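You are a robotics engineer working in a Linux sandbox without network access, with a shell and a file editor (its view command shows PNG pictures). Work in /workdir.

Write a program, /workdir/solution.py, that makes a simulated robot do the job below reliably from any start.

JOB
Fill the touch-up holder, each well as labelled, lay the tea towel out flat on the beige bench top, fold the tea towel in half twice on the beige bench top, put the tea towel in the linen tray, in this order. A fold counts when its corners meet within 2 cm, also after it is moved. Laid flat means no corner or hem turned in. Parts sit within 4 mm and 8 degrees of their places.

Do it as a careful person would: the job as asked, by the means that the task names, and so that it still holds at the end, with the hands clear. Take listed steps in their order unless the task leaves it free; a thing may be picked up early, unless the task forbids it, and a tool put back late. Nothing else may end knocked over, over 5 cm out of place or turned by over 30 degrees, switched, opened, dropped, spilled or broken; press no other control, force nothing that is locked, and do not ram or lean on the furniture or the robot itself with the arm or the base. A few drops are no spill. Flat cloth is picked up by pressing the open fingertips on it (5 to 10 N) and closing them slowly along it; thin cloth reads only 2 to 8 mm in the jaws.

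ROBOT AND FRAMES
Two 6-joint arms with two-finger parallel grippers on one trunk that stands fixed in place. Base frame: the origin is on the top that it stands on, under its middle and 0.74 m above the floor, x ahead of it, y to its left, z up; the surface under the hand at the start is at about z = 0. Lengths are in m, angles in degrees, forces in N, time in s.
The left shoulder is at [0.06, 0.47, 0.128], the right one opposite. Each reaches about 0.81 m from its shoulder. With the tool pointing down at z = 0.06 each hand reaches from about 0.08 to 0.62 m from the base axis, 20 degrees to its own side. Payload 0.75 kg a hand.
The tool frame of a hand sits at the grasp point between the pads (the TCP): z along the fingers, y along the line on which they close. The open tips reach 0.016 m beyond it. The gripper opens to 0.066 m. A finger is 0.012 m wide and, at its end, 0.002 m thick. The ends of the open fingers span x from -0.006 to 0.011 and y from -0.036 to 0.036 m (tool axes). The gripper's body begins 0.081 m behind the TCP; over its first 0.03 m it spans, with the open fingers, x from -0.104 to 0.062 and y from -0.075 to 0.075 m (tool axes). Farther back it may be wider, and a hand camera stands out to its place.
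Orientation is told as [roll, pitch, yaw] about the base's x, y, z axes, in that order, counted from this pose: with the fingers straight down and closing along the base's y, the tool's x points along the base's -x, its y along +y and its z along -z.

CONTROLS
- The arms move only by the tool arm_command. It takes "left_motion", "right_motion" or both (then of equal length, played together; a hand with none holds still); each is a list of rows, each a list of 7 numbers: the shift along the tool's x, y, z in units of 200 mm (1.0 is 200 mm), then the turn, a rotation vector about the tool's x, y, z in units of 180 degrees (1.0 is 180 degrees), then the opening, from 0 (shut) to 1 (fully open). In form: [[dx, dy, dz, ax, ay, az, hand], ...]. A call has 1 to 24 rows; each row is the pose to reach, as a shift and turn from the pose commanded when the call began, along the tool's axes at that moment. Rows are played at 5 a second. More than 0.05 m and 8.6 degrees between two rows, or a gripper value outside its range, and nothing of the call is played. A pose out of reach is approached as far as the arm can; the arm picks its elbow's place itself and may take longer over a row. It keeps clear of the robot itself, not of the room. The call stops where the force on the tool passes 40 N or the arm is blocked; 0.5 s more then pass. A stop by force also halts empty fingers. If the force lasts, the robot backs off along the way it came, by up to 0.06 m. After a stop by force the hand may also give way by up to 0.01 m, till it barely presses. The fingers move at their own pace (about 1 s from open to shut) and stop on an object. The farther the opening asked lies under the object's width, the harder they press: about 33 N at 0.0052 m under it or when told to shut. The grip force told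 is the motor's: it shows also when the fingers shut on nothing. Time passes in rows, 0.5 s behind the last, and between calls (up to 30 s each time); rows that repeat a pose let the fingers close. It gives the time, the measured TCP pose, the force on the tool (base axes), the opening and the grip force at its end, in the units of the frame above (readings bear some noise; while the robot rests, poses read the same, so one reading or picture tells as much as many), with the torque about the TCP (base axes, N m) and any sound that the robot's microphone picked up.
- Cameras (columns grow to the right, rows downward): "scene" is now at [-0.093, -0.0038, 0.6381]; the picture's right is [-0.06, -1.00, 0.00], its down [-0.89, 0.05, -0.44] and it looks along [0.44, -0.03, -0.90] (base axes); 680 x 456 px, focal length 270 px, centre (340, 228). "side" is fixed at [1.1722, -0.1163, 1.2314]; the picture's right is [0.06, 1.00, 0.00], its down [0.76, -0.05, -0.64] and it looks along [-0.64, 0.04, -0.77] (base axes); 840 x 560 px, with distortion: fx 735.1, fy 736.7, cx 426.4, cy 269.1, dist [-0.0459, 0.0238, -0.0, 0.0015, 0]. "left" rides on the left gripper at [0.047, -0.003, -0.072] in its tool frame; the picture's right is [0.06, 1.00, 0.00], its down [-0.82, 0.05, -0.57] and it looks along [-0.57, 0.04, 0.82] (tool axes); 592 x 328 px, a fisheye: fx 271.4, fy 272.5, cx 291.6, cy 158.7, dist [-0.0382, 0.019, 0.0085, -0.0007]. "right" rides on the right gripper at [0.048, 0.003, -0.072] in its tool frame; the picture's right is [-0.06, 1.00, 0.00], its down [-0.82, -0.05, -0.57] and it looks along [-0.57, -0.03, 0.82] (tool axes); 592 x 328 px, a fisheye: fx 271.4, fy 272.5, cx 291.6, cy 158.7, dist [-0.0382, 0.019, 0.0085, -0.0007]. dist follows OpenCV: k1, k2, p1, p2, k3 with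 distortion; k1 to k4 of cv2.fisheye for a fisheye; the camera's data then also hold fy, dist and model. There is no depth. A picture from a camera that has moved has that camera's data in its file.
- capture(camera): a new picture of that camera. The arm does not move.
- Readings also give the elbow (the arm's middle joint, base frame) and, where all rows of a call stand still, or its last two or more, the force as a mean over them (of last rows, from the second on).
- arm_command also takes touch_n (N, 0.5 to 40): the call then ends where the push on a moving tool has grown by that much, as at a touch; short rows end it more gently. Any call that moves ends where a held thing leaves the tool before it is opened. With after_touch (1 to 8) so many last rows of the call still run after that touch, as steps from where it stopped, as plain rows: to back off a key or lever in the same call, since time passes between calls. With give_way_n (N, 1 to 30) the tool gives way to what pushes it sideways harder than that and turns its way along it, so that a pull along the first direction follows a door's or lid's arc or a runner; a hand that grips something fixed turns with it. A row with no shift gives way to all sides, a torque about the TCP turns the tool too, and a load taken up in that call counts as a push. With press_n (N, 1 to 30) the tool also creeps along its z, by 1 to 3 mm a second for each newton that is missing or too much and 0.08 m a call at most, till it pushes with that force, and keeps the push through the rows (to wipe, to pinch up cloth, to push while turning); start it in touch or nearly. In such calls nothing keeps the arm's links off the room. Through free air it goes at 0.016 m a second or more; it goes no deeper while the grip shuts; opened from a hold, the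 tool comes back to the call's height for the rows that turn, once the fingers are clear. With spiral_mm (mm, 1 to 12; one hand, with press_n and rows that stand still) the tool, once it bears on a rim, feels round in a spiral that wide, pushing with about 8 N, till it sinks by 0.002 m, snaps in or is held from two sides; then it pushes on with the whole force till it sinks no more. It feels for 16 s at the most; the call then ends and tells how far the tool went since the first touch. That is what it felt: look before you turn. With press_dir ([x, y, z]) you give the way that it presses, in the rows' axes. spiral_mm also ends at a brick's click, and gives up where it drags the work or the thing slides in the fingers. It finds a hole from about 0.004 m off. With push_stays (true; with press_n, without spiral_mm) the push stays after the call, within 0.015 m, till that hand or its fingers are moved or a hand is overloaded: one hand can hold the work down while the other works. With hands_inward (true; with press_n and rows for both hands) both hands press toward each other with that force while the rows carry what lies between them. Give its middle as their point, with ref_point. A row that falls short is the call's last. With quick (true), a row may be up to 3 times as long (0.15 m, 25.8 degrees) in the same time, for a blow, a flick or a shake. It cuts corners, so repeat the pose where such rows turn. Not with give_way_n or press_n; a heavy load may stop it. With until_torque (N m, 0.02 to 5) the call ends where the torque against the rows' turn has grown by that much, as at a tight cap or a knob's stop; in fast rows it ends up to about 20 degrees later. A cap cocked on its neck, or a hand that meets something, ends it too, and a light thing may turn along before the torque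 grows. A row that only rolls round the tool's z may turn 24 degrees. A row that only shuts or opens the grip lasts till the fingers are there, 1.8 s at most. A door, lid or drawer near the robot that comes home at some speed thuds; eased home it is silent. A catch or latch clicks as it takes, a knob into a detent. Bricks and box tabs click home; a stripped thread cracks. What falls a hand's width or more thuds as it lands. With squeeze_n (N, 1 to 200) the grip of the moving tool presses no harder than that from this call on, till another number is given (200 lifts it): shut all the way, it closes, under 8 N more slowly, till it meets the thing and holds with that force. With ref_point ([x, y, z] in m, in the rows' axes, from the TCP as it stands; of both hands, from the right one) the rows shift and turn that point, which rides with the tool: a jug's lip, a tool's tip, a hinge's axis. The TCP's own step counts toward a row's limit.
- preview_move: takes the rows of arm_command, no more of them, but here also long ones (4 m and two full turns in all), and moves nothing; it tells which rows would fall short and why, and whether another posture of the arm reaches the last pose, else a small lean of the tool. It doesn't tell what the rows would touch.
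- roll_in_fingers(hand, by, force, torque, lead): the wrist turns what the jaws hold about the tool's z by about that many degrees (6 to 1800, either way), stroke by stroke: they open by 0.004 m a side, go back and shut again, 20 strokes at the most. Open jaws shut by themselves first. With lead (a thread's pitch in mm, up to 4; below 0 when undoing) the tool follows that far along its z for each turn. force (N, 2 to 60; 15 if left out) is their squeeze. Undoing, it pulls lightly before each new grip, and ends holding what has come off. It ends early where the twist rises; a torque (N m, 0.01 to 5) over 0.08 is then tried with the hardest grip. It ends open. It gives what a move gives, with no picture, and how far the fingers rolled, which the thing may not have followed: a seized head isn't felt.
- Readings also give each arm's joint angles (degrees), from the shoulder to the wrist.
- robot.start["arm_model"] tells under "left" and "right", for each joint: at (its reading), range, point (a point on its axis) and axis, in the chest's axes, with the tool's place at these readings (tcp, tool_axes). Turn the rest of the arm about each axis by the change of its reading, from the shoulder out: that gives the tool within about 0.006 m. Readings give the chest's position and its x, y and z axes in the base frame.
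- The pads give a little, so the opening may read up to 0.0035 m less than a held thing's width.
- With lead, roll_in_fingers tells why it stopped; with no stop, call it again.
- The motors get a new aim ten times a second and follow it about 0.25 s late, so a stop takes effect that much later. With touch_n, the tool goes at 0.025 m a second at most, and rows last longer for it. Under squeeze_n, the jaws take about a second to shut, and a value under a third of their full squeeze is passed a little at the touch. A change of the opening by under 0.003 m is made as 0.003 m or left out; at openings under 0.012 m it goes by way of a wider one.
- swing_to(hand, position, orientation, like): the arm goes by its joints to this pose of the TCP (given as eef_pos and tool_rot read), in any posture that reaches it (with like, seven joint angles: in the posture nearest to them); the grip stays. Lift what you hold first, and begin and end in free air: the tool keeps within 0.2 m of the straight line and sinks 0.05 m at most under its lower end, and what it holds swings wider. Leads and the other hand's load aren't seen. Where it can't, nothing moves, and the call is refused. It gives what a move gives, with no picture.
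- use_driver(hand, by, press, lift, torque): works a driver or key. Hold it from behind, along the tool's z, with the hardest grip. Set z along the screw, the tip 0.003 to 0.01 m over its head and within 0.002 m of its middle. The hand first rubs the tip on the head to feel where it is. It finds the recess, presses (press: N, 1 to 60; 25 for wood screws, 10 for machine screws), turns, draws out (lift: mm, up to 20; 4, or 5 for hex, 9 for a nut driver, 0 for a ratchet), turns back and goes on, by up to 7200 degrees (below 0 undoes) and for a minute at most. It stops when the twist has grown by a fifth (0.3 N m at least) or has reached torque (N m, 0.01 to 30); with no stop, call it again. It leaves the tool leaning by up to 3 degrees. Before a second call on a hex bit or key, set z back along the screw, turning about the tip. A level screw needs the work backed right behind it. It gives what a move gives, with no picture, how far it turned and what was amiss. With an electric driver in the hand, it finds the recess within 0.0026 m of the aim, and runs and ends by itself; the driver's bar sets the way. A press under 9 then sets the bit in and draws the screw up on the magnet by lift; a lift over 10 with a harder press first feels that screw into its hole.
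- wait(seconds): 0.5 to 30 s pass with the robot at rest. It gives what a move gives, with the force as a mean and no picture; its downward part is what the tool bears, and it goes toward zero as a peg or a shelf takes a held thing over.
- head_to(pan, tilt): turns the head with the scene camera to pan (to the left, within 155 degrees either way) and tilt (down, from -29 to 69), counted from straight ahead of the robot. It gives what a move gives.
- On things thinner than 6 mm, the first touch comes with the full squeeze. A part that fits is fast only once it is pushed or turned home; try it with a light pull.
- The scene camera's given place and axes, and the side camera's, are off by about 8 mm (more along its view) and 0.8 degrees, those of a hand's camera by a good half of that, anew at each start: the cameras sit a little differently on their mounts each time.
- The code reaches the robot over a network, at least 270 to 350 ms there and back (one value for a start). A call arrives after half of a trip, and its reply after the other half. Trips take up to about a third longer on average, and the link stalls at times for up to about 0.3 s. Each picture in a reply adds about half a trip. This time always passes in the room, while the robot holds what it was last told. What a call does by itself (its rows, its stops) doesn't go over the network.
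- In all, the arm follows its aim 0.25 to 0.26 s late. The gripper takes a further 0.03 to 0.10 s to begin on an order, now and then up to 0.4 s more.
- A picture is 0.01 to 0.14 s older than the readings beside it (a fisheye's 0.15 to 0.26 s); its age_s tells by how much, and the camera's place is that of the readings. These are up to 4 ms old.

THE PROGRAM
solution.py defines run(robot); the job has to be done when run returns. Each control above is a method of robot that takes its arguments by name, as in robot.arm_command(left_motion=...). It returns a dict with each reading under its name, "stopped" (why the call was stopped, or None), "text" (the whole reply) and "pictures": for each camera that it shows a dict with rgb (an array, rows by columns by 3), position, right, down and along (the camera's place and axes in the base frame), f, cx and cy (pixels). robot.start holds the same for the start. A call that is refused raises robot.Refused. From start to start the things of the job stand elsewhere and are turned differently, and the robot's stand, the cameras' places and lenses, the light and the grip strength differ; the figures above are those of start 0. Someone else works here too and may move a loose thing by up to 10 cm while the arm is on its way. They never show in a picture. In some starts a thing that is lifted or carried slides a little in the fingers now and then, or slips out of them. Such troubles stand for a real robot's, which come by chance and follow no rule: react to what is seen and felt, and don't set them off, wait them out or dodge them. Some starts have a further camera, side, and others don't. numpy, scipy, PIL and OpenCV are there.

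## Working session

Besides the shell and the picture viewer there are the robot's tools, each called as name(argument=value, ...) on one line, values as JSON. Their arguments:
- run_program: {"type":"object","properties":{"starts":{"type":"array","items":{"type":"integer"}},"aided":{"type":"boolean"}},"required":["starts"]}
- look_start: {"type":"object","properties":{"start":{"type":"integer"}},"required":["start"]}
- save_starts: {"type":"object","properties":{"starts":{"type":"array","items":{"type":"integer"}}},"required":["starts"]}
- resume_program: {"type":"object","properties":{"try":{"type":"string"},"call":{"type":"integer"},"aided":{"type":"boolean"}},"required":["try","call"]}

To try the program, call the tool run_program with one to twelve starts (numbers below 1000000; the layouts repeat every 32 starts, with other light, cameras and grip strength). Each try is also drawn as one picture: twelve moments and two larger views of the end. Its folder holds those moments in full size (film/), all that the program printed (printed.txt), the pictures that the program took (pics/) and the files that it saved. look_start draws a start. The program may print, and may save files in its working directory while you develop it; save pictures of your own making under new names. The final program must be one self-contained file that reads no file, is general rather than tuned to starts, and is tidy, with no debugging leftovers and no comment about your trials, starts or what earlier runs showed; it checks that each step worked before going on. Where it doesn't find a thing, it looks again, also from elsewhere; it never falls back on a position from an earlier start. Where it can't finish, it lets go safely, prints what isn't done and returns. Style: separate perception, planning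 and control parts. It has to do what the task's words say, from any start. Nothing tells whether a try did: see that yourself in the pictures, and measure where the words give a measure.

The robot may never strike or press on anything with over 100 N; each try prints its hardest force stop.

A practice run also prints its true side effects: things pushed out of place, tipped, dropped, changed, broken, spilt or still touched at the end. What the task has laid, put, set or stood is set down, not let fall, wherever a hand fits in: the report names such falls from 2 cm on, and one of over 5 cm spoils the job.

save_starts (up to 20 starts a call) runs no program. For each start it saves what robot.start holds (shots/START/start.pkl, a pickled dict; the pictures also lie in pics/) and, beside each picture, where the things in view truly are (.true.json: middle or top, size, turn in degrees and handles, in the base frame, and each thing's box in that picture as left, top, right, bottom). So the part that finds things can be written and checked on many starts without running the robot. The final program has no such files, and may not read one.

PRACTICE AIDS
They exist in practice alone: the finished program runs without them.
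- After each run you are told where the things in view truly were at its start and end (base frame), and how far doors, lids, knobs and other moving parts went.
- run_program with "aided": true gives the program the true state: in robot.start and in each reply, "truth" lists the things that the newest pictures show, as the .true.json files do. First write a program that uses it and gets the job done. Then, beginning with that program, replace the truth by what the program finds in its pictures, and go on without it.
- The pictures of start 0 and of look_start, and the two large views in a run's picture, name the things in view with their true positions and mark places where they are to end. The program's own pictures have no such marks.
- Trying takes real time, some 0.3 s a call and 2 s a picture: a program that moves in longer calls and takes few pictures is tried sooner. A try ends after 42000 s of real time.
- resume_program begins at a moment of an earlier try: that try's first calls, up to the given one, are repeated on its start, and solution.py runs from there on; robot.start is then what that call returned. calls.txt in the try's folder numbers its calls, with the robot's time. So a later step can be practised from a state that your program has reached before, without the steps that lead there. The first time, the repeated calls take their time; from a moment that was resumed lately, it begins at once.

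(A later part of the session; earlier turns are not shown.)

```bash
cd /workdir; cat src/31_plan_towel.py
```

```text
# ======================================================================================
# Planning: where the hands go with the towel
# ======================================================================================

Hand = namedtuple("Hand", "kinematics pose")
LEAST_ROOM = 0.008
HOVER = 0.035


class Room(Obstacles):
    """The filled holder, the tray and the robot's stand; lane is the y of the free way between holder and tray."""

    def __init__(self, arms, holder, tray):
        super().__init__(arms, holder, {kind: seat_in(holder, kind) for kind in KINDS})
        self.tray = tray
        self.holder_edge = holder_parts(holder)[0][:, 1].min()
        self.lane = (self.holder_edge + tray_parts(tray)[0][:, 1].max()) / 2 - 0.005

    def clearance(self, points):
        local = (points - self.tray.p) @ self.tray.R
        from_rim = np.abs((np.abs(local[:, :2]) - TRAY_HALF).max(axis=1)) - 0.002
        from_tray = np.hypot(np.maximum(from_rim, 0), np.maximum(local[:, 2] - TRAY_HEIGHT, 0))
        return min(super().clearance(points), from_tray.min())

    def in_tray(self, points, inset=0.0):
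        local = (at(points, 0.0) - self.tray.p) @ self.tray.R
        return (np.abs(local[..., :2]) < TRAY_HALF - inset).all(axis=-1)

    def for_hand(self, kinematics, pose, gap):
        """The clearance of a hand from the obstacles, of its body from the bench and of its arm from the post."""
        return min(self.clearance(placed(pose, hand_skin(round(gap, 3)))),
                   placed(pose, np.vstack(hand_parts()))[:, 2].min(),
                   length(link_points(kinematics, pose)[:, :2]).min() - POST_RADIUS - 0.04)

    def for_route(self, kinematics, route, gap=0.0, margin=0.05):
        """The least clearance along a route; below zero where the arm cannot follow it."""
        if any(kinematics.margin(pose) < margin for pose in route):
            return -1.0
        if np.abs(np.diff([kinematics.inverse(pose)[5] for pose in route])).max(initial=0.0) > np.pi:
            return -1.0
        return min(self.for_hand(kinematics, pose, gap) for pose in route)


def link_points(kinematics, pose):
    elbow, wrist, _ = kinematics.links(kinematics.inverse(pose))
    return np.vstack([np.linspace(kinematics.shoulder, elbow, 6), np.linspace(elbow, wrist, 7)])


@functools.lru_cache(maxsize=1)
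def hand_tree():
    return cKDTree(hand_skin(0.04))


def apart(a, b):
    """How far two hands and their arms are from each other, up to a few centimetres."""
    def from_hand(points, hand, reach):
        return min(hand_tree().query((points - hand.pose.p) @ hand.pose.R, distance_upper_bound=reach)[0].min(), reach)

    links_a, links_b = link_points(*a), link_points(*b)
    return min(from_hand(placed(a.pose, hand_skin(0.04)[::3]), b, 0.06),
               from_hand(links_a, b, 0.11) - 0.05, from_hand(links_b, a, 0.11) - 0.05,
               length(links_a[:, None] - links_b).min() - 0.10)


def reaching(kinematics, tip, R):
    """The pose with the fingertips at a point, leaning outward from orientation R as little as the reach allows."""
    axis = at(-left_of(direction(kinematics.azimuth(tip))), 0.0)
    poses = [tool_at(tip, R)]
    for lean in np.arange(0.03, 1.9, 0.03):
        if kinematics.margin(poses[-1]) > 0.13:
            return poses[-1]
        poses.append(tool_at(tip, turn(axis * lean) @ R))
    return max(poses, key=kinematics.margin)


def in_steps(poses, step=0.04):
    """The way from the first pose through the others, in short steps."""
    steps = []
    for a, b in zip(poses, poses[1:]):
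        count = int(max(length(b.p - a.p) / step, length(turn_between(a.R, b.R)) / 0.25)) + 1
        steps += [blend(a, b, t) for t in np.arange(1, count + 1) / count]
    return steps


def plan_transfer(room, hand, goal, gap, other):
    """A route for an empty hand over the cloth and the obstacles, clear of the other hand."""
    kinematics, start = hand

    def lifted(pose, height):
        return reaching(kinematics, at(tip_of(pose), max(height, tip_of(pose)[2])), pose.R)

    def over(height, detour):
        top, end = lifted(start, height), lifted(moved(goal, at(unit(goal.p - other.pose.p) * detour, 0.0)), height)
        first, last = kinematics.inverse(top), kinematics.inverse(end)
        return [kinematics.forward(joints) for joints in np.linspace(first, last, 9)] + [blend(end, goal, 0.5), goal]

    def clearance(route):
        return min(0.035, *(room.for_hand(kinematics, pose, gap) for pose in route[1:-2]),
                   *(apart(Hand(kinematics, pose), other) + 0.01 for pose in route[1:]))

    if length((goal.p - start.p)[:2]) < 0.06 and length(turn_between(start.R, goal.R)) < 0.5:
        return [raised(start, max(start.p[2], min(goal.p[2], start.p[2] + 0.03))), goal]
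    best = None
    for height, detour in itertools.product((0.11, 0.15, 0.20), (0.0, 0.04, 0.08)):
        route = over(height, detour)
        free = clearance(route)
        if best is None or free > best[0] + 0.003:
            best = (free, route)
        if free >= 0.035:
            break
    if best[0] < 0.02: log('   tight transfer %.3f' % best[0])  # dev
    return best[1]


def pinch_poses(kinematics, room, spot, across, gap, slack=0):
    """Poses with both fingertips at the height of a spot, closing along a direction give or take some degrees.

    They come with their costs, the cheapest first.
    """
    azimuth = kinematics.azimuth(spot)
    options = []
    for skew, flip, lean in itertools.product(range(-slack, slack + 1, 15), (-90, 90), range(-35, 36, 5)):
        yaw = heading(across) + np.radians(skew + flip)
        cost = np.radians(1.5 * abs(skew) + abs(lean)) + 0.05 * abs(wrap(yaw - azimuth))
        options.append((cost, tool_at(spot, pointing_down(yaw, np.radians(lean)))))
    for cost, pose in sorted(options, key=lambda option: option[0]):
        if room.for_route(kinematics, [pose, moved(pose, 0.06 * UP)], gap, margin=0.11) > LEAST_ROOM:
            yield cost, pose


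def plan_pinch(kinematics, room, spot, across, gap, slack=0, other=None):
    """The best pose for a pinch, or None."""
    poses = (pose for _, pose in pinch_poses(kinematics, room, spot, across, gap, slack))
    return next((pose for pose in poses if other is None or apart(Hand(kinematics, pose), other) > 0.015), None)


def plan_look(kinematics, room, point, yaw, distance):
    """A pose from which the hand camera sees a point from above, at about this yaw or half a turn from it; or None."""
    azimuth = kinematics.azimuth(point)
    yaws = sorted((yaw, yaw + np.pi), key=lambda each: abs(wrap(each - azimuth)) - 0.9 * (each == yaw))
    poses = (looking_at(point, pointing_down(each, lean, azimuth), distance)
             for each in yaws for lean in np.arange(0.0, 1.1, 0.04))
    return next((pose for pose in poses if room.for_route(kinematics, [pose], FULL_GAP, margin=0.08) > 0.02), None)


def holding_route(hand, tips, turned=0.0):
    """Upright poses that take the fingertips through some points while the hand's yaw changes by an angle."""
    kinematics, start = hand
    corners = np.vstack([tip_of(start), tips])
    points = np.vstack([np.linspace(a, b, 4)[1:] for a, b in zip(corners, corners[1:])])
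    first, last = kinematics.azimuth(corners[0]), kinematics.azimuth(corners[-1])
    roll = wrap(yaw_of(start.R) - first)
    rolls = np.linspace(roll, np.clip(roll + turned - wrap(last - first), -2.6, 2.6), len(points) + 1)[1:]
    return [reaching(kinematics, point, pointing_down(kinematics.azimuth(point) + roll))
            for point, roll in zip(points, rolls)]


def plan_hoist(hand):
    """A route that raises the fingertips so high that the other hand fits under the hanging towel."""
    kinematics, start = hand
    low, top = tip_of(start), np.array([0.225, -0.11 * kinematics.mirror, 0.68])
    first, last = kinematics.azimuth(low), kinematics.azimuth(top)
    tips = [low + 0.06 * UP, (low + top) / 2 + 0.04 * UP, top]
    return holding_route(hand, tips, wrap(last - first) - wrap(yaw_of(start.R) - first))


def level_pose(kinematics, point, before=0.0, aside=0.0, dip=0.0):
    """A pose with the fingers about level and the camera under them, at a point or some way before it."""
    R = pointing_down(np.radians(105) * kinematics.mirror, np.pi / 2 - dip)
    return Pose(point + aside * kinematics.mirror * R[:, 1] - at(before * unit(R[:2, 2]), 0.0), R)


def plan_spread(room, hands, span):
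    """Routes that bring two holding hands side by side, a span apart and leaning toward each other."""
    routes = []
    for (kinematics, start), side in zip(hands, (1, -1)):
        tip = np.array([0.33, room.lane + side * span / 2, 0.37])
        goal = reaching(kinematics, tip, pointing_down(-side * np.pi / 2, np.interp(span, (0.2, 0.4), (0.8, 0.3))))
        joints = np.linspace(kinematics.inverse(start), kinematics.inverse(goal), 13)[1:]
        tips = np.linspace(tip_of(start), tip, 13)[1:]
        routes.append([tool_at(point, kinematics.forward(q).R) for point, q in zip(tips, joints)])
    return routes


def pair_routes(hands, middles, shares=None, span=None):
    """Routes for the left and the right hand on which their middle goes through some points.

    By the given share of the way at each point, the line between them is turned to run along y.
    """
    line = tip_of(hands[0].pose) - tip_of(hands[1].pose)
    turned = 0.0 if shares is None else wrap(np.pi / 2 - heading(line))
    shares = np.zeros(len(middles)) if shares is None else np.array(shares)
    halves = at(direction(heading(line) + turned * shares) * (span or length(line[:2])) / 2, 0.0)
    return [holding_route(hand, np.array(middles) + side * halves, turned) for hand, side in zip(hands, (1, -1))]


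def plan_hem_lift(room, hands, way):
    """Routes that raise a held hem to where it hangs free, ready to be laid out toward +x (way 1) or -x (way -1)."""
    middle = (tip_of(hands[0].pose) + tip_of(hands[1].pose))[:2] / 2
    shares, heights = np.array([0.15, 0.4, 0.8, 1.0]), np.array([0.08, 0.17, 0.28, 0.33])
    options = []
    for x in (0.125, 0.145, 0.17) if way > 0 else (0.49, 0.47, 0.44):
        middles = at(middle + shares[:, None] * ([x, room.lane] - middle), heights)
        options.append(pair_routes(hands, middles, [0.1, 0.4, 0.9, 1.0]))
        if all(room.for_route(hand.kinematics, route[-3:]) > 0.02 for hand, route in zip(hands, options[-1])):
            break
    return options[-1]


def plan_lay(room, hands, end, top):
    """Poses for two hands that lay hanging cloth out from a height, stopping short of the right arm's foot.

    They sink slowly at first, so that its lower corners slide on the bench and are not turned under.
    """
    start = np.mean([tip_of(hand.pose) for hand in hands], axis=0)[:2]
    shares, heights = np.array([(0.0, 1.0), (0.36, 0.76), (0.64, 0.57), (0.83, 0.38), (0.95, 0.21), (1.0, 0.145)]).T
    options = []
    for shift in np.arange(5)[:, None] * [0.015, 0.01]:
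        middles = at(start + shares[:, None] * (shift + end - start), heights * top)
        routes = [route[2::3] for route in pair_routes(hands, middles)]
        clearance = min(room.for_route(hand.kinematics, route[-3:]) for hand, route in zip(hands, routes))
        options.append((min(clearance, 0.014) - 0.02 * shift[0], routes))
    return max(options, key=lambda option: option[0])[1]


def plan_stroke(kinematics, room, tip, outward):
    """Poses for shut fingers that stroke along a hem toward its corner; None if they do not fit."""
    start = at(tip.p + 0.022 * tip.inward, 0.001)
    pose = plan_pinch(kinematics, room, at(start[:2] + 0.016 * outward, 0.001), outward, 0.0, 90)
    return pose and [moved(pose, at(-back * outward, 0.0)) for back in (0.016, 0.0)]


Fold = namedtuple("Fold", "hang inset gap off_line tolerance lead least_gaps tilts")
FIRST_FOLD = Fold(hang=0.127, inset=0.016, gap=0.050, off_line=0.0045, tolerance=0.0025, lead=0.0,
                  least_gaps=(0.001, 0.001), tilts=[(14, 45), (24, 45)])
SECOND_FOLD = Fold(hang=0.197, inset=0.012, gap=0.054, off_line=0.001, tolerance=0.0015, lead=0.012,
                   least_gaps=(0.0034, 0.001), tilts=[(30, 30), (38, 30), (46, 30)])
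FoldPlan = namedtuple("FoldPlan", "ends pinches base lift lay")


def edge_frame(xy, z, way, tilt=0.0):
    """The frame of a held edge that travels along a way, with the hands leaning ahead of it."""
    return Pose(at(xy, z), about_z(heading(way)) @ about_y(tilt))


def fold_frames(fold, end, first_tilt, last_tilt):
    """Frames for a fold's edge from where the cloth hangs free to where it lies, after being drawn toward -x."""
    way, hang = np.array([-1.0, 0.0]), fold.hang
    course = [(hang + 0.11, hang + 0.018, 0.0), (hang + 0.07, hang - 0.008, 0.0), (hang - 0.02, hang - 0.045, 0.3),
              (0.04, 0.038, 1.0), (0.012, 0.017, 1.0), (0.0, 0.011, 1.0)]
    return [edge_frame(end - before * way, z, way, np.radians(first_tilt + share * (last_tilt - first_tilt)))
            for before, z, share in course]


def fold_ends(room, fold):
    """Places where a fold's edge may be laid down: in the lane if it is long, or else between the two arms."""
    if fold is FIRST_FOLD:
        nearest = 0.21 + 0.5 * max(-0.07 - room.lane, 0.0)
        return box((nearest, nearest + 0.025), (room.lane, room.lane + 0.015))
    return box((0.178, 0.163), min(-0.01, room.holder_edge - 0.135) + np.array([0.0, 0.015]))


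def plan_fold(arms, room, fold, ends):
    """How both hands pinch a fold's line near its ends (left, right), lift it and lay it down; None if they cannot."""
    line, middle = unit(ends[0] - ends[1]), ends.mean(axis=0)
    base = edge_frame(middle, 0.001, left_of(line))
    spots = at(ends + fold.inset * np.array([-line, line]), 0.001)
    options = [list(pinch_poses(kinematics, room, spot, left_of(line), fold.gap))
               for kinematics, spot in zip(arms, spots)]
    for tilts, end in itertools.product(fold.tilts, fold_ends(room, fold)):
        lay = fold_frames(fold, end, *tilts)
        hanging = moved(lay[0], 0.012 * UP)
        free = Pose(np.array([middle[0], (middle[1] + end[1]) / 2, fold.hang + 0.075]), blend(base, hanging, 0.3).R)
        lift = [raised(base, 0.03), free, hanging]
        frames = [base] + in_steps([base] + lift + lay, 0.08)
        routes = []
        for kinematics, poses in zip(arms, options):
            own = ((cost, [compose(frame, relative(base, pose)) for frame in frames]) for cost, pose in poses)
            routes.append([(cost, route) for cost, route in own if room.for_route(kinematics, route) > LEAST_ROOM])
        for (_, left), (_, right) in sorted(itertools.product(*routes), key=lambda pair: pair[0][0] + pair[1][0]):
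            if all(apart(Hand(arms[0], a), Hand(arms[1], b)) > 0.02 for a, b in zip(left, right)):
                log('   fold plan', tilts, end, [np.degrees([np.arccos(-g.R[2, 2]), yaw_of(g.R)]).round() for g in (left[0], right[0])], 'room', [round(room.for_route(k, r), 3) for k, r in zip(arms, (left, right))], 'margin', [round(min(map(k.margin, r)), 2) for k, r in zip(arms, (left, right))])  # dev
                return FoldPlan(ends, (left[0], right[0]), base, in_steps(lift), in_steps(lay))
    return None


def place_for_second_fold(room):
    """Where the once-folded towel lies best: along x, and far enough from the holder for the left hand to lean."""
    return flat_pose((0.31, min(-0.02, room.holder_edge - 0.21)), np.pi)


def plan_slide(kinematics, now, goal, contact, stretch=0.0):
    """Poses for shut fingers that rest on a point of a flat piece and take it along from one pose to another."""
    frames = [now] + in_steps([now, goal], 0.05)
    points = [placed(frame, at(contact * scale, 0.003))
              for scale, frame in zip(np.linspace(1, 1 + stretch, len(frames)), frames)]
    turned = np.linspace(0, turn_between(now.R, goal.R)[2], len(frames))
    first, last = kinematics.azimuth(points[0]), kinematics.azimuth(points[-1])
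    yaw = first + wrap(last - first - turned[-1]) / 2
    return [reaching(kinematics, point, pointing_down(yaw + angle)) for point, angle in zip(points, turned)]


SCOOP_GAP = 0.04
SCOOP_TILT = np.radians(45)
Scoop = namedtuple("Scoop", "before under shut")


def plan_scoop(kinematics, room, nose, outward):
    """How the lower finger slides on the bench under a fold's edge and the upper one shuts on it; or None."""
    yaw = min((heading(outward) + side * np.pi / 2 for side in (-1, 1)),
              key=lambda yaw: abs(wrap(yaw - kinematics.azimuth(nose))))
    R = pointing_down(yaw, SCOOP_TILT, heading(-outward))
    to_lower_tip = -np.sign(R[2, 1]) * R[:, 1] * SCOOP_GAP / 2
    before, under = (tool_at(at(nose + ahead * outward, 0.0) - to_lower_tip, R) for ahead in (0.02, -0.022))
    fits = room.for_route(kinematics, [moved(before, 0.06 * UP), before, under], SCOOP_GAP, margin=0.1) > 0.012
    return Scoop(before, under, moved(under, to_lower_tip)) if fits else None


def plan_carry(hand, tray, outward):
    """Routes that lift a scooped packet, take it beyond the tray's far rim, and lay it in over that rim."""
    kinematics, start = hand
    nose, hang, way = tip_of(start)[:2], SECOND_FOLD.hang, -tray.R[:2, 0]
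    hold = relative(edge_frame(nose, tip_of(start)[2], outward, SCOOP_TILT), start)
    rim = tray.p[:2] - TRAY_HALF[0] * way

    def pose(xy, z, way):
        poses = [compose(edge_frame(xy, z, way, tilt), hold) for tilt in np.radians(np.arange(22, 61, 4))]
        return next((pose for pose in poses if kinematics.margin(moved(pose, 0.02 * UP)) > 0.1), poses[-1])

    high = hang + 0.075
    lift = [moved(start, 0.025 * UP)] + [pose(nose - back * outward, z, outward)
                                         for back, z in ((0.03, 0.12), (0.09, hang), (0.11, high))]
    course = [(-0.045, hang + 0.012), (0.02, hang + 0.012), (0.055, hang - 0.003), (0.085, hang - 0.038),
              (0.107, hang - 0.072), (0.14, hang - 0.095), (0.2, 0.056), (TRAY_HALF[0] + 0.088, 0.022)]
    return lift, pose(rim - 0.045 * way, high, way), [pose(rim + inside * way, z, way) for inside, z in course]
```

```bash
cd /workdir; cat src/40_control.py src/41_control_cloth.py
```

```text
# ======================================================================================
# Control: moving the arms and taking pictures
# ======================================================================================

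ROW_TIME = 0.2
MAX_ROWS = 24
MAX_STEP = 0.045
MAX_TURN = np.radians(8.0)


class Trouble(Exception):
    """A step could not be done."""


class Arm:
    """One arm's latest readings and the pose that it was last told to take."""

    def __init__(self, side, reply):
        self.side = side
        self.kinematics = Kinematics(side)
        self.note(reply)
        self.command, self.command_known = self.read, False
        self.told_gap = min(self.gap, FULL_GAP)
        self.mount = None

    def note(self, reply):
        def reading(name):
            return np.array(reply[self.side + "_" + name], float)

        R = Rotation.from_euler("xyz", reading("tool_rot"), degrees=True).as_matrix() @ FINGERS_DOWN
        self.read = Pose(reading("eef_pos"), R)
        self.angles = reading("joint angles")
        self.joints = self.kinematics.from_readings(self.angles)
        self.gap = float(reading("finger_gap"))
        self.force, self.torque = reading("contact_force"), reading("ft_torque")

    @property
    def pose(self):
        """Where the tool truly is."""
        return self.kinematics.true_pose(self.read, self.joints)

    @property
    def aim(self):
        """Where the tool would truly be if it followed its command exactly."""
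        return self.kinematics.true_pose(self.command, self.kinematics.inverse(self.command))

    @property
    def tip(self):
        return tip_of(self.pose)

    @property
    def down(self):
        """The way down in the axes of the next call's rows."""
        return (-UP @ self.command.R).tolist()

    def parts(self):
        return arm_parts(self.kinematics, self.joints + self.kinematics.joint_errors, self.gap)

    def rows(self, poses, gaps):
        steps = [relative(self.command, pose) for pose in poses]
        return [[*(step.p / 0.2).tolist(), *(Rotation.from_matrix(step.R).as_rotvec() / np.pi).tolist(),
                 float(np.clip(gap / FULL_GAP, 0, 1))] for step, gap in zip(steps, gaps)]


def timed(routes, speed):
    """Poses, one a row, along routes of equally many corners that are to be travelled together."""
    def rows_needed(a, b):
        return max(length(b.p - a.p) / min(speed * ROW_TIME, MAX_STEP), length(turn_between(a.R, b.R)) / MAX_TURN)

    needs = np.max([[rows_needed(a, b) for a, b in zip(route, route[1:])] for route in routes], axis=0)
    reached = np.append(0.0, np.cumsum(needs + 1e-6))
    count = int(np.ceil(reached[-1]))
    places = np.interp(np.arange(1, count + 1) / count * reached[-1], reached, np.arange(len(reached)))
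    legs = np.minimum(places.astype(int), len(needs) - 1)
    return [[blend(route[leg], route[leg + 1], place - leg) for leg, place in zip(legs, places)] for route in routes]


def shortfall_in(reply):
    """The most by which a row of a call was out of reach; nil if none was."""
    notes = [str(value) for key, value in reply.items() if "out of reach" in key]
    return max([1e-4 * len(notes), *map(float, re.findall(r"short by ([\d.]+) m", " ".join(notes)))])


class Rig:
    """The robot's controls, in true poses."""

    def __init__(self, robot):
        self.robot = robot
        self.left, self.right = self.arms = [Arm(side, robot.start) for side in ("left", "right")]
        self.head_mount = Pose(np.zeros(3), np.eye(3))
        self.bench_colours = defaultdict(list)
        DEV['robot'] = robot; DEV['rig'] = self  # dev

    def call(self, control, **arguments):
        DEV['calls'] += 1  # dev
        try:
            reply = getattr(self.robot, control)(**arguments)
        except self.robot.Refused as refusal:
            log('   REFUSED', control, refusal)  # dev
            raise Trouble(f"the robot refused a call: {refusal}") from None
        if "left_eef_pos" in reply:
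            for arm in self.arms:
                arm.note(reply)
        DEV['t'] = reply.get('t', DEV['t']); DEV['reply'] = reply  # dev
        if reply.get('truth'): DEV.setdefault('truth', {}).update({t['name']: t for t in reply['truth']})  # dev
        if reply['stopped']: log('   stopped:', reply['stopped'])  # dev
        return reply

    def play(self, tracks, gaps, **options):
        """Plays each arm's poses (as read) with its openings; returns why it stopped early, if it did."""
        count = len(next(iter(tracks.values())))
        size = int(np.ceil(count / np.ceil(count / MAX_ROWS)))
        for first in range(0, count, size):
            part = slice(first, first + size)
            motions = {arm.side + "_motion": arm.rows(poses[part], gaps[arm][part]) for arm, poses in tracks.items()}
            reply = self.call("arm_command", **motions, **options)
            short = shortfall_in(reply)
            stopped = reply["stopped"] or ("out of reach" if short > 0.012 else None)
            if short: log('   SHORT', [v for k, v in reply.items() if 'out of reach' in k])  # dev
            for arm, poses in tracks.items():
                arm.command, arm.told_gap = poses[part][-1], gaps[arm][part][-1]
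                arm.command_known &= not short
                if stopped or "press_n" in options:
                    arm.command, arm.command_known = arm.read, False
            if stopped:
                return stopped
        return None

    def travel(self, routes, speed=0.22, gap=None, rest=0, **options):
        """Takes each arm through its true poses; rest rows at the end stand still."""
        tracks = timed([[arm.command] + [arm.kinematics.read_pose(pose) for pose in route]
                        for arm, route in routes.items()], speed)
        tracks = {arm: track + track[-1:] * rest for arm, track in zip(routes, tracks)}
        gaps = {arm: [arm.told_gap if gap is None else gap] * len(track) for arm, track in tracks.items()}
        return self.play(tracks, gaps, **options)

    def move(self, arm, *route, **options):
        return self.travel({arm: route}, **options)

    def shift(self, arm, offset, **options):
        """Moves the command by an offset in base axes."""
        aim = arm.aim
        return self.move(arm, Pose(aim.p + offset, aim.R), **options)

    def home_in(self, arm, goal, **options):
        """Moves so that the tool itself comes to the goal, if it trails its command as it does now."""
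        aim, pose = arm.aim, arm.pose
        return self.move(arm, Pose(goal.p + aim.p - pose.p, aim.R @ pose.R.T @ goal.R), **options)

    def grip(self, arms, gap, rows=1, **options):
        """Takes the fingers to a gap, evenly over some rows."""
        gaps = {arm: np.linspace(min(arm.gap, FULL_GAP), gap, rows + 1)[1:] for arm in arms}
        return self.play({arm: [arm.command] * rows for arm in arms}, gaps, **options)

    def swing(self, arm, pose):
        """Goes to a nearby pose by the joints, which also makes the command known again."""
        read = arm.kinematics.read_pose(pose)
        orientation = Rotation.from_matrix(read.R @ FINGERS_DOWN).as_euler("xyz", degrees=True)
        stopped = self.call("swing_to", hand=arm.side, position=read.p.tolist(), orientation=orientation.tolist(),
                            like=arm.angles.tolist())["stopped"]
        arm.command, arm.command_known = (arm.read, False) if stopped else (read, True)
        return stopped

    def regain_command(self, arm):
        if not arm.command_known:
            with contextlib.suppress(Trouble):
                self.swing(arm, arm.aim)

    def capture(self, camera):
        return View(self.call("capture", camera=camera)["pictures"][camera])

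    def _balanced(self, view, camera, bare_bench):
        """Sets a view's colours by the bench in it if that lies bare, or else by the camera's earlier pictures."""
        earlier = self.bench_colours[camera]
        bench = bench_colour_in(view) if bare_bench or not earlier else None
        if bench is None:
            bench = np.median(earlier or [BENCH_COLOUR], axis=0)
        else:
            earlier.append(bench)
        balance(view, bench)
        DEV['view'] = view  # dev
        return view

    def glance(self, arm, bare_bench):
        """A picture from an arm's hand camera, with its own fingers marked as in the way."""
        view = self.capture(arm.side)
        view.pose = compose(arm.pose, arm.mount or relative(arm.read, view.given))
        block(view, [placed(arm.pose, part) for part in finger_parts(arm.gap)], margin=4)
        return self._balanced(view, arm.side, bare_bench)

    def look(self, arm, bare_bench=True):
        """The same with the other arm marked too."""
        view = self.glance(arm, bare_bench)
        block(view, self.other(arm).parts())
        return view

    def overview(self, bare_bench=True):
        """A picture from the head camera, with the arms marked as in the way."""
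        view = self.capture("scene")
        view.pose = compose(view.given, self.head_mount)
        block(view, self.left.parts() + self.right.parts())
        return self._balanced(view, "scene", bare_bench)

    def other(self, arm):
        return self.right if arm is self.left else self.left


# ======================================================================================
# Control: touching, pinching and laying cloth
# ======================================================================================

EMPTY_GAP = 0.0009


class ClothHands:
    """The moves of the two hands on cloth."""

    def __init__(self, rig):
        self.rig, self.room = rig, None

    @staticmethod
    def hand(arm):
        return Hand(arm.kinematics, arm.aim)

    def both(self):
        return [self.hand(arm) for arm in self.rig.arms]

    def go_to(self, arm, goal, gap):
        """Takes an empty hand to a pose: over the bench if it points down, or else by its joints."""
        if max(arm.aim.R[2, 2], goal.R[2, 2]) > -0.35:
            route = arc(arm.kinematics, arm.aim, goal, 10)
        else:
            route = plan_transfer(self.room, self.hand(arm), goal, max(gap, arm.gap), self.hand(self.rig.other(arm)))
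        stopped = self.rig.move(arm, *route, gap=gap, rest=2)
        self.rig.regain_command(arm)
        if stopped:
            raise Trouble(f"the {arm.side} arm was stopped on its way")

    def park(self, *arms):
        for arm in sorted(arms, key=lambda arm: arm.kinematics.mirror * arm.tip[1]):
            goal = parking_pose(arm.kinematics)
            if length(arm.aim.p - goal.p) > 0.03:
                self.go_to(arm, goal, FULL_GAP)

    def rise(self, arms, height):
        self.rig.travel({arm: [moved(arm.aim, height * UP)] for arm in arms}, speed=0.1, rest=1)
        for arm in arms:
            self.rig.regain_command(arm)

    # Taking hold

    def touch(self, arm, goal):
        """Comes down from over the goal till the fingertips bear."""
        self.rig.home_in(arm, moved(goal, 0.018 * UP), speed=0.05)
        self.rig.home_in(arm, moved(goal, -0.012 * UP), touch_n=5)

    def press(self, arm, force, tilt=0.0):
        """Presses the fingertips down, after tilting the line between them by an angle; the push stays."""
        goal = pivoted(arm.command, tip_of(arm.command), np.append(np.zeros(3), tilt * self.tilt_axis(arm.command)))
        self.rig.play({arm: [goal] * 3}, {arm: [arm.told_gap] * 3}, press_n=force, press_dir=arm.down, push_stays=True)

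    @staticmethod
    def tilt_axis(pose):
        return unit(np.cross(pose.R[:, 1], UP))

    def level(self, arm, force):
        """Presses, and tilts the hand till both fingertips bear about alike."""
        step, limits, nudge = 0.0, {}, np.radians(0.35)
        hist = []  # dev
        for attempt in range(7):
            self.press(arm, force, step)
            tilt = np.arcsin(arm.pose.R[2, 1])
            lopsided = -(arm.torque @ self.tilt_axis(arm.pose)) / max(arm.force[2], 3.0) / (arm.gap / 2)
            hist.append('%.2f/%.2f/%.0f' % (np.degrees(tilt), lopsided, arm.force[2]))  # dev
            side, step = np.sign(lopsided), 0.0
            if abs(lopsided) < 0.5:
                if arm.force[2] <= 0.5 * force:
                    continue
                if abs(tilt) < 0.02:
                    break
            limits[side] = tilt
            if len(limits) == 2:
                step = -side * np.clip(np.ptp(list(limits.values())) / 2, 0.002, 0.008)
            else:
                step = -side * max(tilt * side + 0.5 * nudge, nudge * (1 + 0.5 * attempt))
        log('   level', arm.side, *hist, 'at', arm.tip)  # dev

    def shut(self, arms, force, lead=0.0):
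        """Closes the fingers slowly along the cloth while they press on it, those of a second hand some way ahead."""
        for _ in range(5):
            course = np.arange(arms[0].gap + lead - 0.004, -0.004, -0.004) if arms[0].gap > 0.004 else np.zeros(1)
            gaps = {arm: np.clip(course - ahead, 0.0, arm.gap) for arm, ahead in zip(arms, (0.0, lead))}
            way = dict(press_dir=arms[0].down) if len(arms) == 1 else {}
            stopped = self.rig.play({arm: [arm.command] * len(course) for arm in arms}, gaps, press_n=force, **way)
            if not stopped and max(arm.gap for arm in arms) < 0.01:
                return

    def catch(self, arm, corner, bite):
        """Comes up round a hanging corner and shuts on it; backs off open if that took nothing."""
        under, around = (level_pose(arm.kinematics, corner + height * UP) for height in (-0.02, bite))
        before = moved(under, -0.1 * under.R[:, 2])
        if min(self.room.for_hand(arm.kinematics, pose, FULL_GAP) for pose in (before, under)) < 0.02:
            return False
        for goal, speed in ((before, 0.2), (under, 0.12), (around, 0.08), (around, 0.08)):
            self.rig.home_in(arm, goal, speed=speed)
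        log('   catch miss', ((arm.pose.p - around.p) @ around.R * 1000).round())  # dev
        self.rig.grip([arm], 0.0)
        self.rig.grip([arm], 0.0, rows=2)
        if arm.gap < EMPTY_GAP:
            self.rig.grip([arm], FULL_GAP)
            self.rig.home_in(arm, before, speed=0.15)
            return False
        return True

    # Moving with the cloth

    @staticmethod
    def check_carried(arms, stopped):
        if any(arm.gap < EMPTY_GAP for arm in arms):
            raise Trouble("the towel slipped out of the fingers")
        if stopped:
            raise Trouble("an arm was stopped with the towel")

    def carry(self, routes, speed, rest=0):
        """Takes holding hands along their routes."""
        self.check_carried(routes, self.rig.travel(routes, speed=speed, rest=rest))

    def carry_pair(self, routes, speed, rest=0):
        self.carry(dict(zip(self.rig.arms, routes)), speed, rest)

    def lay(self, routes):
        """Takes holding hands through their poses one by one, making up for how far they sag."""
        for poses in zip(*routes.values()):
            sags = [np.clip(arm.aim.p[2] - arm.pose.p[2], -0.005, 0.035) for arm in routes]
            steps = {arm: [moved(pose, sag * UP)] for arm, pose, sag in zip(routes, poses, sags)}
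            stopped = self.rig.travel(steps, speed=0.08)
            if stopped and max(arm.tip[2] for arm in routes) < 0.065:
                return
            self.check_carried(routes, stopped)
            log('     lay', *[(arm.tip * 1000).round() for arm in routes], 'want z %.0f' % (tip_of(poses[0])[2] * 1000), *[arm.gap for arm in routes])  # dev

    def pull_taut(self, step, longest, ease=0.002):
        """Draws the holding hands apart till the cloth holds them back, and eases off; returns their span."""
        left, right = self.rig.arms
        lags = []
        spans = []  # dev
        while length(left.tip - right.tip) < longest and len(lags) < 25:
            outward = at(unit((left.tip - right.tip)[:2]), 0.0)
            self.carry_pair([[moved(left.aim, step * outward)], [moved(right.aim, -step * outward)]], 0.03, rest=1)
            lags.append((left.command.p - left.read.p - right.command.p + right.read.p) @ outward)
            spans.append(length(left.tip - right.tip))  # dev
            if len(lags) > 2 and lags[-1] - min(lags[1:][-5:]) > 0.9 * step:
                self.carry_pair([[moved(left.aim, -ease * outward)], [moved(right.aim, ease * outward)]], 0.03)
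                break
        log('   pull', np.round(spans, 3), np.round(lags, 4) * 1000, left.gap, right.gap)  # dev
        return length(left.tip - right.tip)

    def slide(self, routes, force):
        """Sets shut fingers on the cloth at the start of their routes and drags it along."""
        for arm, route in routes.items():
            self.go_to(arm, moved(route[0], HOVER * UP), 0.0)
        for arm, route in routes.items():
            self.touch(arm, route[0])
        misses = {arm: arm.tip - tip_of(route[0]) for arm, route in routes.items()}
        for poses in list(zip(*routes.values()))[1:]:
            steps = {arm: [moved(pose, at(misses[arm], arm.tip[2] - tip_of(pose)[2]))] for arm, pose in zip(routes, poses)}
            if self.rig.travel(steps, speed=0.06, press_n=force):
                raise Trouble("an arm was stopped while it slid the towel")
        self.rise(list(routes), 0.04)

    def scoop(self, arm, scoop):
        """Slides the lower finger under a fold's edge and shuts the upper one onto it."""
        self.go_to(arm, moved(scoop.before, HOVER * UP), SCOOP_GAP)
        self.touch(arm, scoop.before)
        self.rig.grip([arm], SCOOP_GAP, rows=3, press_n=2, press_dir=arm.down)
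        shares = np.arange(1, 9) / 8
        ahead = at(scoop.under.p - arm.pose.p, 0.0)
        self.rig.play({arm: [moved(arm.command, share * ahead) for share in shares]}, {arm: [SCOOP_GAP] * 8},
                      press_n=2, press_dir=arm.down)
        log('   under', ((arm.pose.p - scoop.under.p) * 1000).round(1))  # dev
        self.rig.play({arm: [moved(arm.command, share * (scoop.shut.p - scoop.under.p)) for share in shares]},
                      {arm: SCOOP_GAP * (1 - shares)})
        self.rig.grip([arm], 0.0, rows=3)

    # Letting go

    def let_go(self, arms):
        self.rig.grip(arms, 0.05, rows=4)
        self.rise(arms, 0.08)

    def slip_off(self, arm, aside=0.0):
        """Lets go of a fold's edge that lies on the bench, and draws the fingers out of it."""
        self.rig.regain_command(arm)
        self.rig.move(arm, moved(arm.aim, 0.012 * UP), speed=0.01, gap=0.04)
        self.rig.move(arm, moved(arm.aim, aside - 0.04 * arm.aim.R[:, 2]), speed=0.04, rest=1)

    def give_up_hold(self):
        """Lowers whatever the hands still hold onto the lane, and lets go."""
        shut = [arm for arm in self.rig.arms if arm.told_gap == 0]
        routes = {}
        self.park(*(arm for arm in self.rig.arms if shut and arm not in shut and arm.tip[2] > 0.1))
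        for arm in shut:
            if arm.tip[2] > 0.06 and arm.gap > EMPTY_GAP:
                self.rig.regain_command(arm)
                lane = self.room.lane
                place = np.clip(arm.tip[:2], [0.2, lane - 0.2], [0.4, lane + 0.18])
                routes[arm] = holding_route(self.hand(arm), [at(place, max(0.7 * arm.tip[2], 0.06)), at(place, 0.05)])
        if routes:
            self.rig.travel(routes, speed=0.12)
        if shut:
            self.rig.travel({arm: [moved(arm.aim, 0.012 * UP)] for arm in shut}, speed=0.01, gap=0.04)
        low = [arm for arm in self.rig.arms if arm.tip[2] < 0.08 or arm in shut]
        if low:
            self.rise(low, 0.05)
```

```bash
cd /workdir; sed -n 1,300p src/52_towel.py
```

```text
# ======================================================================================
# The job: keeping the towel and the tray in sight
# ======================================================================================

STRIP_SIZE = np.array([0.440, 0.146])
PACKET_SIZE = np.array([0.220, 0.152])
FOLD_PRESS = 7
TIP_DISTANCE = 0.2
LEFTWARD, FORWARD = np.array([0.0, 1.0]), np.array([1.0, 0.0])
def corners(): return np.array(DEV.get('truth', {}).get('tea towel', {}).get('own_corners', np.zeros((4, 3))))  # dev
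def tell(name):  # dev
    if 'truth' not in DEV or 'tea towel' not in DEV['truth']: return log(name)  # dev
    c = corners(); D = length(c[:, None] - c) * 1000; t = DEV['truth']['tea towel']  # dev
    log(name, 'TRUE', (c * 1000).round().astype(int).tolist(), '01 %.0f 32 %.0f 03 %.0f 12 %.0f 02 %.0f 13 %.0f' % (D[0, 1], D[3, 2], D[0, 3], D[1, 2], D[0, 2], D[1, 3]), 'open', t['lies_open'], 'top', t['top_z'])  # dev
def off(p): c = corners(); i = length(c[:, :2] - p[:2]).argmin(); return 'corner %d off %s z %.0f' % (i, ((p[:2] - c[i, :2]) * 1000).round(), c[i, 2] * 1000)  # dev
def side_shot(rig, name):  # dev
    if 'truth' not in DEV or DEV.get('noside'): return  # dev
    try: show(name + '_side', rig.capture('side').rgb[60:500, 130:680])  # dev
    except Trouble: DEV['noside'] = True; rig.capture('scene')  # dev
    tell(name)  # dev


class Watch:
    """Takes the pictures in which the towel and the tray are found."""

    BENCH = Chart((0.0, -0.72), (0.66, 0.52), 0.002)

    def __init__(self, rig, stock, hands):
        self.rig, self.stock, self.hands = rig, stock, hands
        self.tray_error = np.zeros(3)

    def without_holder(self, view):
        block(view, holder_parts(self.stock.holder), margin=4)
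        self.stock.hide_seated(view)
        return view

    def survey(self):
        """The towel from the head camera, after noting where the holder and the tray now are."""
        for pan in (0.0, -12.0, 12.0):
            if pan:
                self.rig.call("head_to", pan=pan, tilt=HEAD_TILT_DEGREES)
            view = self.rig.overview(bare_bench=False)
            self.stock.survey(view)
            self.note_tray(view)
            cloth = Cloth(self.without_holder(view), self.BENCH)
            dump('survey', dict(view=view_state(view), colour=view.colour.astype(np.float16), truth=corners()))  # dev
            if self.hands.room and cloth.area > 0.01:
                return cloth
        raise Trouble("the towel or the tray was not found")

    def note_tray(self, view):
        tray = find_tray(view, self.stock.bench)
        if tray is not None:
            self.set_tray(moved(tray, -self.tray_error))

    def set_tray(self, tray):
        self.hands.room = Room(self.stock.arms, self.stock.holder, tray)

    def measure_tray(self, arm):
        """Finds the tray with a hand's camera, which is more exact than the head's."""
        rough = self.hands.room.tray
        view = self.view_from(arm, at(rough.p, TRAY_HEIGHT), heading(rough.R[:, 1]), 0.36)
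        tray = find_tray(view, self.stock.bench, rough.p[:2], 0.03)
        if tray is not None:
            log('  tray by hand', ((tray.p - rough.p) * 1000).round(), 'true', DEV.get('truth', {}).get('tray', {}).get('top'), tray.p)  # dev
            self.tray_error = self.tray_error + rough.p - tray.p
            self.set_tray(tray)

    def view_from(self, arm, point, yaw, distance):
        """A picture of a point from above, with the hand at a yaw or half a turn from it."""
        pose = plan_look(arm.kinematics, self.hands.room, point, yaw, distance)
        if pose is None:
            raise Trouble(f"the {arm.side} hand cannot get a view")
        self.hands.go_to(arm, pose, FULL_GAP)
        return self.view_here(arm)

    def view_here(self, arm):
        return self.without_holder(self.rig.look(arm, bare_bench=False))

    def tip_closely(self, arm, tip, yaw):
        """A tip of the towel as a hand's camera shows it."""
        view = self.view_from(arm, at(tip.p, 0.0), yaw, TIP_DISTANCE)
        cloth = Cloth(view, Chart.around(tip.p, 0.1, 0.001))
        seen = cloth.tip_near(tip.p, -tip.inward, 0.035)
        show('tip_' + arm.side, draw_cloth(cloth, [seen] if seen else [], marks=[tip.p] + list(corners())))  # dev
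        if seen is None or seen.angle > 2.9:
            raise Trouble("the towel's corner is not where it was")
        log('  tip', arm.side, seen.p, 'angle %.0f' % np.degrees(seen.angle), off(seen.p), 'head', off(tip.p))  # dev
        return seen

    def drape_from(self, arm, top, height, aside):
        self.hands.go_to(arm, level_pose(arm.kinematics, at(top, height), 0.15, aside, dip=0.14), FULL_GAP)
        drape = Drape(self.rig.glance(arm, bare_bench=False), top)
        if not len(drape.rays):
            raise Trouble("the hanging towel does not show")
        return drape

    def lowest_corner(self, arm, top):
        """Where the towel that hangs under a point ends, by two views from just below that end; or None."""
        height, earlier = 0.22, None
        for aside in (-0.05, 0.05, -0.04, 0.04, -0.05):
            drape = self.drape_from(arm, top, height, aside)
            rise = drape.height() - drape.eye[2] - 0.018
            log('   drape eye', drape.eye, 'height %.3f true %.3f' % (drape.height(), corners()[:, 2].min()))  # dev
            if abs(rise) > 0.026:
                drape = None
            elif earlier:
                corner, miss = lowest_point(earlier, drape)
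                log('  LOWEST', corner, 'miss %.0f' % (miss * 1000), 'top', top, 'true', (min(corners() - corner, key=length) * 1000).round(), 'heights', corners()[:, 2])  # dev
                if miss < 0.007 and length((corner - top)[:2]) < 0.13 and 0.15 < top[2] - corner[2] < 0.54:
                    return corner
            height, earlier = np.clip(height + rise, 0.17, 0.54), drape
        return None

    def corners_of(self, slab):
        """The corners of the open towel, in the slab's order, as the hand on that side sees them; blunt if missing."""
        tips = {}
        for arm, end in zip(self.rig.arms, (1, -1)):
            inward = -end * slab.along
            view = self.view_from(arm, at(slab.place(end, 0) + 0.05 * inward, 0.0), heading(inward), 0.25)
            for side in (1, -1):
                place = slab.place(end, side)
                cloth = Cloth(view, Chart.around(place, 0.1, 0.001))
                diagonal = unit(inward - side * left_of(slab.along))
                tips[end, side] = cloth.corner_near(place, diagonal) or Tip(place, diagonal, np.pi)
                tip = tips[end, side]  # dev
                show('corner%d%d' % (end, side), draw_cloth(cloth, [tip], marks=corners())); log('  corner', end, side, off(tip.p), 'angle %.0f' % np.degrees(tip.angle))  # dev
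        return [tips[shares] for shares in CORNER_SHARES]

    def from_above(self, arm, slab, distance, z):
        """A folded piece in one picture of a hand's camera."""
        view = self.view_from(arm, at(slab.centre, z), heading(left_of(slab.along)), distance)
        dump('above', dict(view=view_state(view), colour=view.colour.astype(np.float16), z=z, slab=tuple(slab), truth=corners()))  # dev
        return Cloth(view, Chart.around(slab.centre, slab.size[0] / 2 + 0.05, 0.001), z)

    def line_at(self, arm, place, inward):
        """Where the plaid's white line nearest to a place meets the hem under a hovering hand, if it shows."""
        cloth = Cloth(self.view_here(arm), Chart.around(place, 0.08, 0.0005))
        found = cloth.line_at_hem(place, inward)
        show('line_' + arm.side, draw_cloth(cloth, marks=[place] + ([] if found is None else [found])))  # dev
        log('  line', arm.side, None if found is None else (np.array([(found - place) @ left_of(inward), (found - place) @ inward]) * 1000).round(1))  # dev
        if cloth.distance_to(np.array([place + 0.02 * inward]))[0] > 0.005:
            raise Trouble("the towel is not where it was")
        return found if found is not None and length(found - place) < 0.02 else place

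    def beside_line(self, arm, inward):
        """How far left of the nearest white line the middle of two pressing fingertips is, looking inward; or None."""
        tip = arm.tip
        cloth = Cloth(self.view_here(arm), Chart.around(tip[:2], 0.07, 0.0005), tip[2])
        found = cloth.white_line(tip[:2], inward, (-0.01, 0.04))
        show('astride_' + arm.side, draw_cloth(cloth, marks=[tip] + ([found[0], found[0] + 0.04 * found[1]] if found else []))); dump('astride', dict(view=view_state(DEV['view']), colour=DEV['view'].colour.astype(np.float16), tip=tip, inward=inward, truth=corners()))  # dev
        return found and (tip[:2] - found[0]) @ left_of(found[1])


# ======================================================================================
# The job: laying the towel flat
# ======================================================================================

Pinch = namedtuple("Pinch", "inset gap press")


class Spreading:
    """Opens the crumpled towel and lays it out by a long hem."""

    EAR_PINCHES = [Pinch(0.030, 0.050, 7), Pinch(0.036, 0.058, 8), Pinch(0.042, 0.064, 9)]
    CORNER_PINCHES = [Pinch(0.035, 0.050, 6), Pinch(0.039, 0.058, 7.5), Pinch(0.044, 0.064, 9)]

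    def __init__(self, rig, hands, watch):
        self.rig, self.hands, self.watch = rig, hands, watch
        self.openings = self.lays = self.last_way = 0

    def advance(self, cloth, hems):
        """Lays the towel out anew by the best of these hems while that still helps, or else opens it up."""
        hems = sorted(filter(self.can_take, hems), key=lambda hem: hem.fault + 0.012 * (hem.way == self.last_way))
        log('  hems', [(round(h.fault, 3), h.way, off(h.left.p), off(h.right.p)) for h in hems])  # dev
        if hems and self.lays < (8 if cloth.area > 0.118 else 3):
            self.lays += 1
            for arm, tip in zip(self.rig.arms, (hems[0].left, hems[0].right)):
                self.take(arm, tip, exactly=True)
            self.lay_out(hems[0].way)
        else:
            self.lays = 0
            self.open_up(cloth)

    # Taking hold

    def pinch_pose(self, arm, tip, pinch, exactly):
        """Exactly: closing along the corner's middle line, which leaves it flat; else across the tip."""
        across, slack = (tip.inward, 30) if exactly else (left_of(tip.inward), 90)
        spot = at(tip.p + pinch.inset * tip.inward, 0.0)
        return plan_pinch(arm.kinematics, self.hands.room, spot, across, pinch.gap, slack,
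                          self.hands.hand(self.rig.other(arm)))

    def can_take(self, hem):
        return all(self.pinch_pose(arm, tip, self.CORNER_PINCHES[0], True)
                   for arm, tip in zip(self.rig.arms, (hem.left, hem.right)))

    def take(self, arm, tip, exactly):
        """Pinches the towel at a tip, deeper and harder at each try."""
        hands = self.hands
        for pinch in self.CORNER_PINCHES if exactly else self.EAR_PINCHES:
            pose = self.pinch_pose(arm, tip, pinch, exactly)
            if pose and plan_look(arm.kinematics, hands.room, at(tip.p, 0.0), yaw_of(pose.R), TIP_DISTANCE):
                tip = self.watch.tip_closely(arm, tip, yaw_of(pose.R))
                pose = self.pinch_pose(arm, tip, pinch, exactly)
            if pose is None:
                raise Trouble("the towel's corner is out of reach")
            hands.go_to(arm, moved(pose, HOVER * UP), pinch.gap)
            hands.touch(arm, pose)
            if exactly:
                hands.level(arm, pinch.press)
            hands.shut([arm], pinch.press)
            hands.rise([arm], 0.03)
            log('  TAKE', arm.side, pinch, 'gap', arm.gap, 'lean %.0f' % np.degrees(np.arccos(-pose.R[2, 2])))  # dev
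            if arm.gap > EMPTY_GAP:
                return
        raise Trouble("the towel's corner could not be pinched")

    # Opening up

    def open_up(self, cloth):
        """Passes the hanging towel from hand to hand by its lowest corner, and lays it down by a diagonal."""
        hands = self.hands
        arm, tip = self.first_tip(cloth)
        self.take(arm, tip, exactly=False)
        for diagonal in (0.445, 0.425, 0.41, 0.39, 0.36):
            span = self.take_lowest(arm)
            hands.carry_pair(plan_spread(hands.room, hands.both(), span), speed=0.2, rest=2)
            side_shot(self.rig, 'spread')  # dev
            if span > diagonal:
                return self.lay_diagonal()
            self.drop_end(arm)
            arm = self.rig.other(arm)
        raise Trouble("no two opposite corners of the towel were found")

    def first_tip(self, cloth):
        """A hand and a tip that sticks out of the heap toward the robot; another one each time."""
        middle = cloth.points.mean(axis=0)
        options = []
        for tip in sorted(cloth.tips(), key=lambda tip: 0.3 * tip.p[0] - length(tip.p - middle)):
            arms = sorted(self.rig.arms, key=lambda arm: length(tip.p - arm.kinematics.shoulder[:2]))
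            options += itertools.islice(((arm, tip) for arm in arms
                                         if self.pinch_pose(arm, tip, self.EAR_PINCHES[0], False)), 1)
        if not options:
            raise Trouble("no corner of the towel is within reach")
        self.openings += 1
        return options[(self.openings - 1) % len(options) % 3]

    def take_lowest(self, holder):
        """Lets the towel hang from one hand and takes its lowest corner with the other; returns the length between."""
        hands, taker = self.hands, self.rig.other(holder)
        hands.carry({holder: plan_hoist(hands.hand(holder))}, speed=0.2)
        for bite in (0.022, 0.027, 0.032):
            corner = self.watch.lowest_corner(taker, holder.tip)
            hands.check_carried([holder], None)
            side_shot(self.rig, 'hang')  # dev
            if corner is not None and hands.catch(taker, corner, bite):
                side_shot(self.rig, 'caught'); log('  CAUGHT', taker.side, taker.gap, 'span %.3f' % length(holder.tip - taker.pose.p), 'corner in tool', (min(corners() - taker.pose.p, key=length) @ taker.pose.R * 1000).round(), 'holder', (length(corners() - holder.tip) * 1000).round())  # dev
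                return length(holder.tip - taker.pose.p)
            log('  MISSED')  # dev
            hands.carry({holder: [tool_at(tip_of(holder.aim), holder.aim.R @ about_z(0.8))]}, speed=0.2)
        raise Trouble("the hanging towel's corner could not be taken")

    def drop_end(self, arm):
        """One of the two raised hands lets go and makes way."""
        self.rig.grip([arm], FULL_GAP, rows=4)
        self.rig.move(arm, moved(arm.aim, at(-0.08 * arm.kinematics.mirror * LEFTWARD, 0.02)), speed=0.1)

    def lay_diagonal(self):
        """Lays the held diagonal down near the robot, with the two free corners beyond it."""
        hands, lane = self.hands, self.hands.room.lane
        hands.carry_pair(pair_routes(hands.both(), [(0.52, lane, 0.31)]), speed=0.15, rest=3)
        side_shot(self.rig, 'out')  # dev
        hands.lay(dict(zip(self.rig.arms, plan_lay(hands.room, hands.both(), (0.19, lane + 0.04), 0.26))))
        side_shot(self.rig, 'down')  # dev
        hands.let_go(self.rig.arms)

    # Laying out

    def lay_out(self, way):
        """Lifts the held hem till the towel hangs free, and lays it down toward +x (way 1) or -x (way -1)."""
        hands, self.last_way = self.hands, way
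        hands.carry_pair(plan_hem_lift(hands.room, hands.both(), way), speed=0.15, rest=2)
        hands.pull_taut(0.005, 0.42, ease=0.006)
        side_shot(self.rig, 'hem')  # dev
        routes = plan_lay(hands.room, hands.both(), (0.475 if way > 0 else 0.14, hands.room.lane), 0.262)
        hands.lay(dict(zip(self.rig.arms, routes)))
        side_shot(self.rig, 'laid')  # dev
        hands.let_go(self.rig.arms)


# ======================================================================================
# The job: folding the towel and putting it in the tray
# ======================================================================================

class Folding:
    """Folds by lifting the fold's line, so that the two halves hang together, and laying them down."""
```

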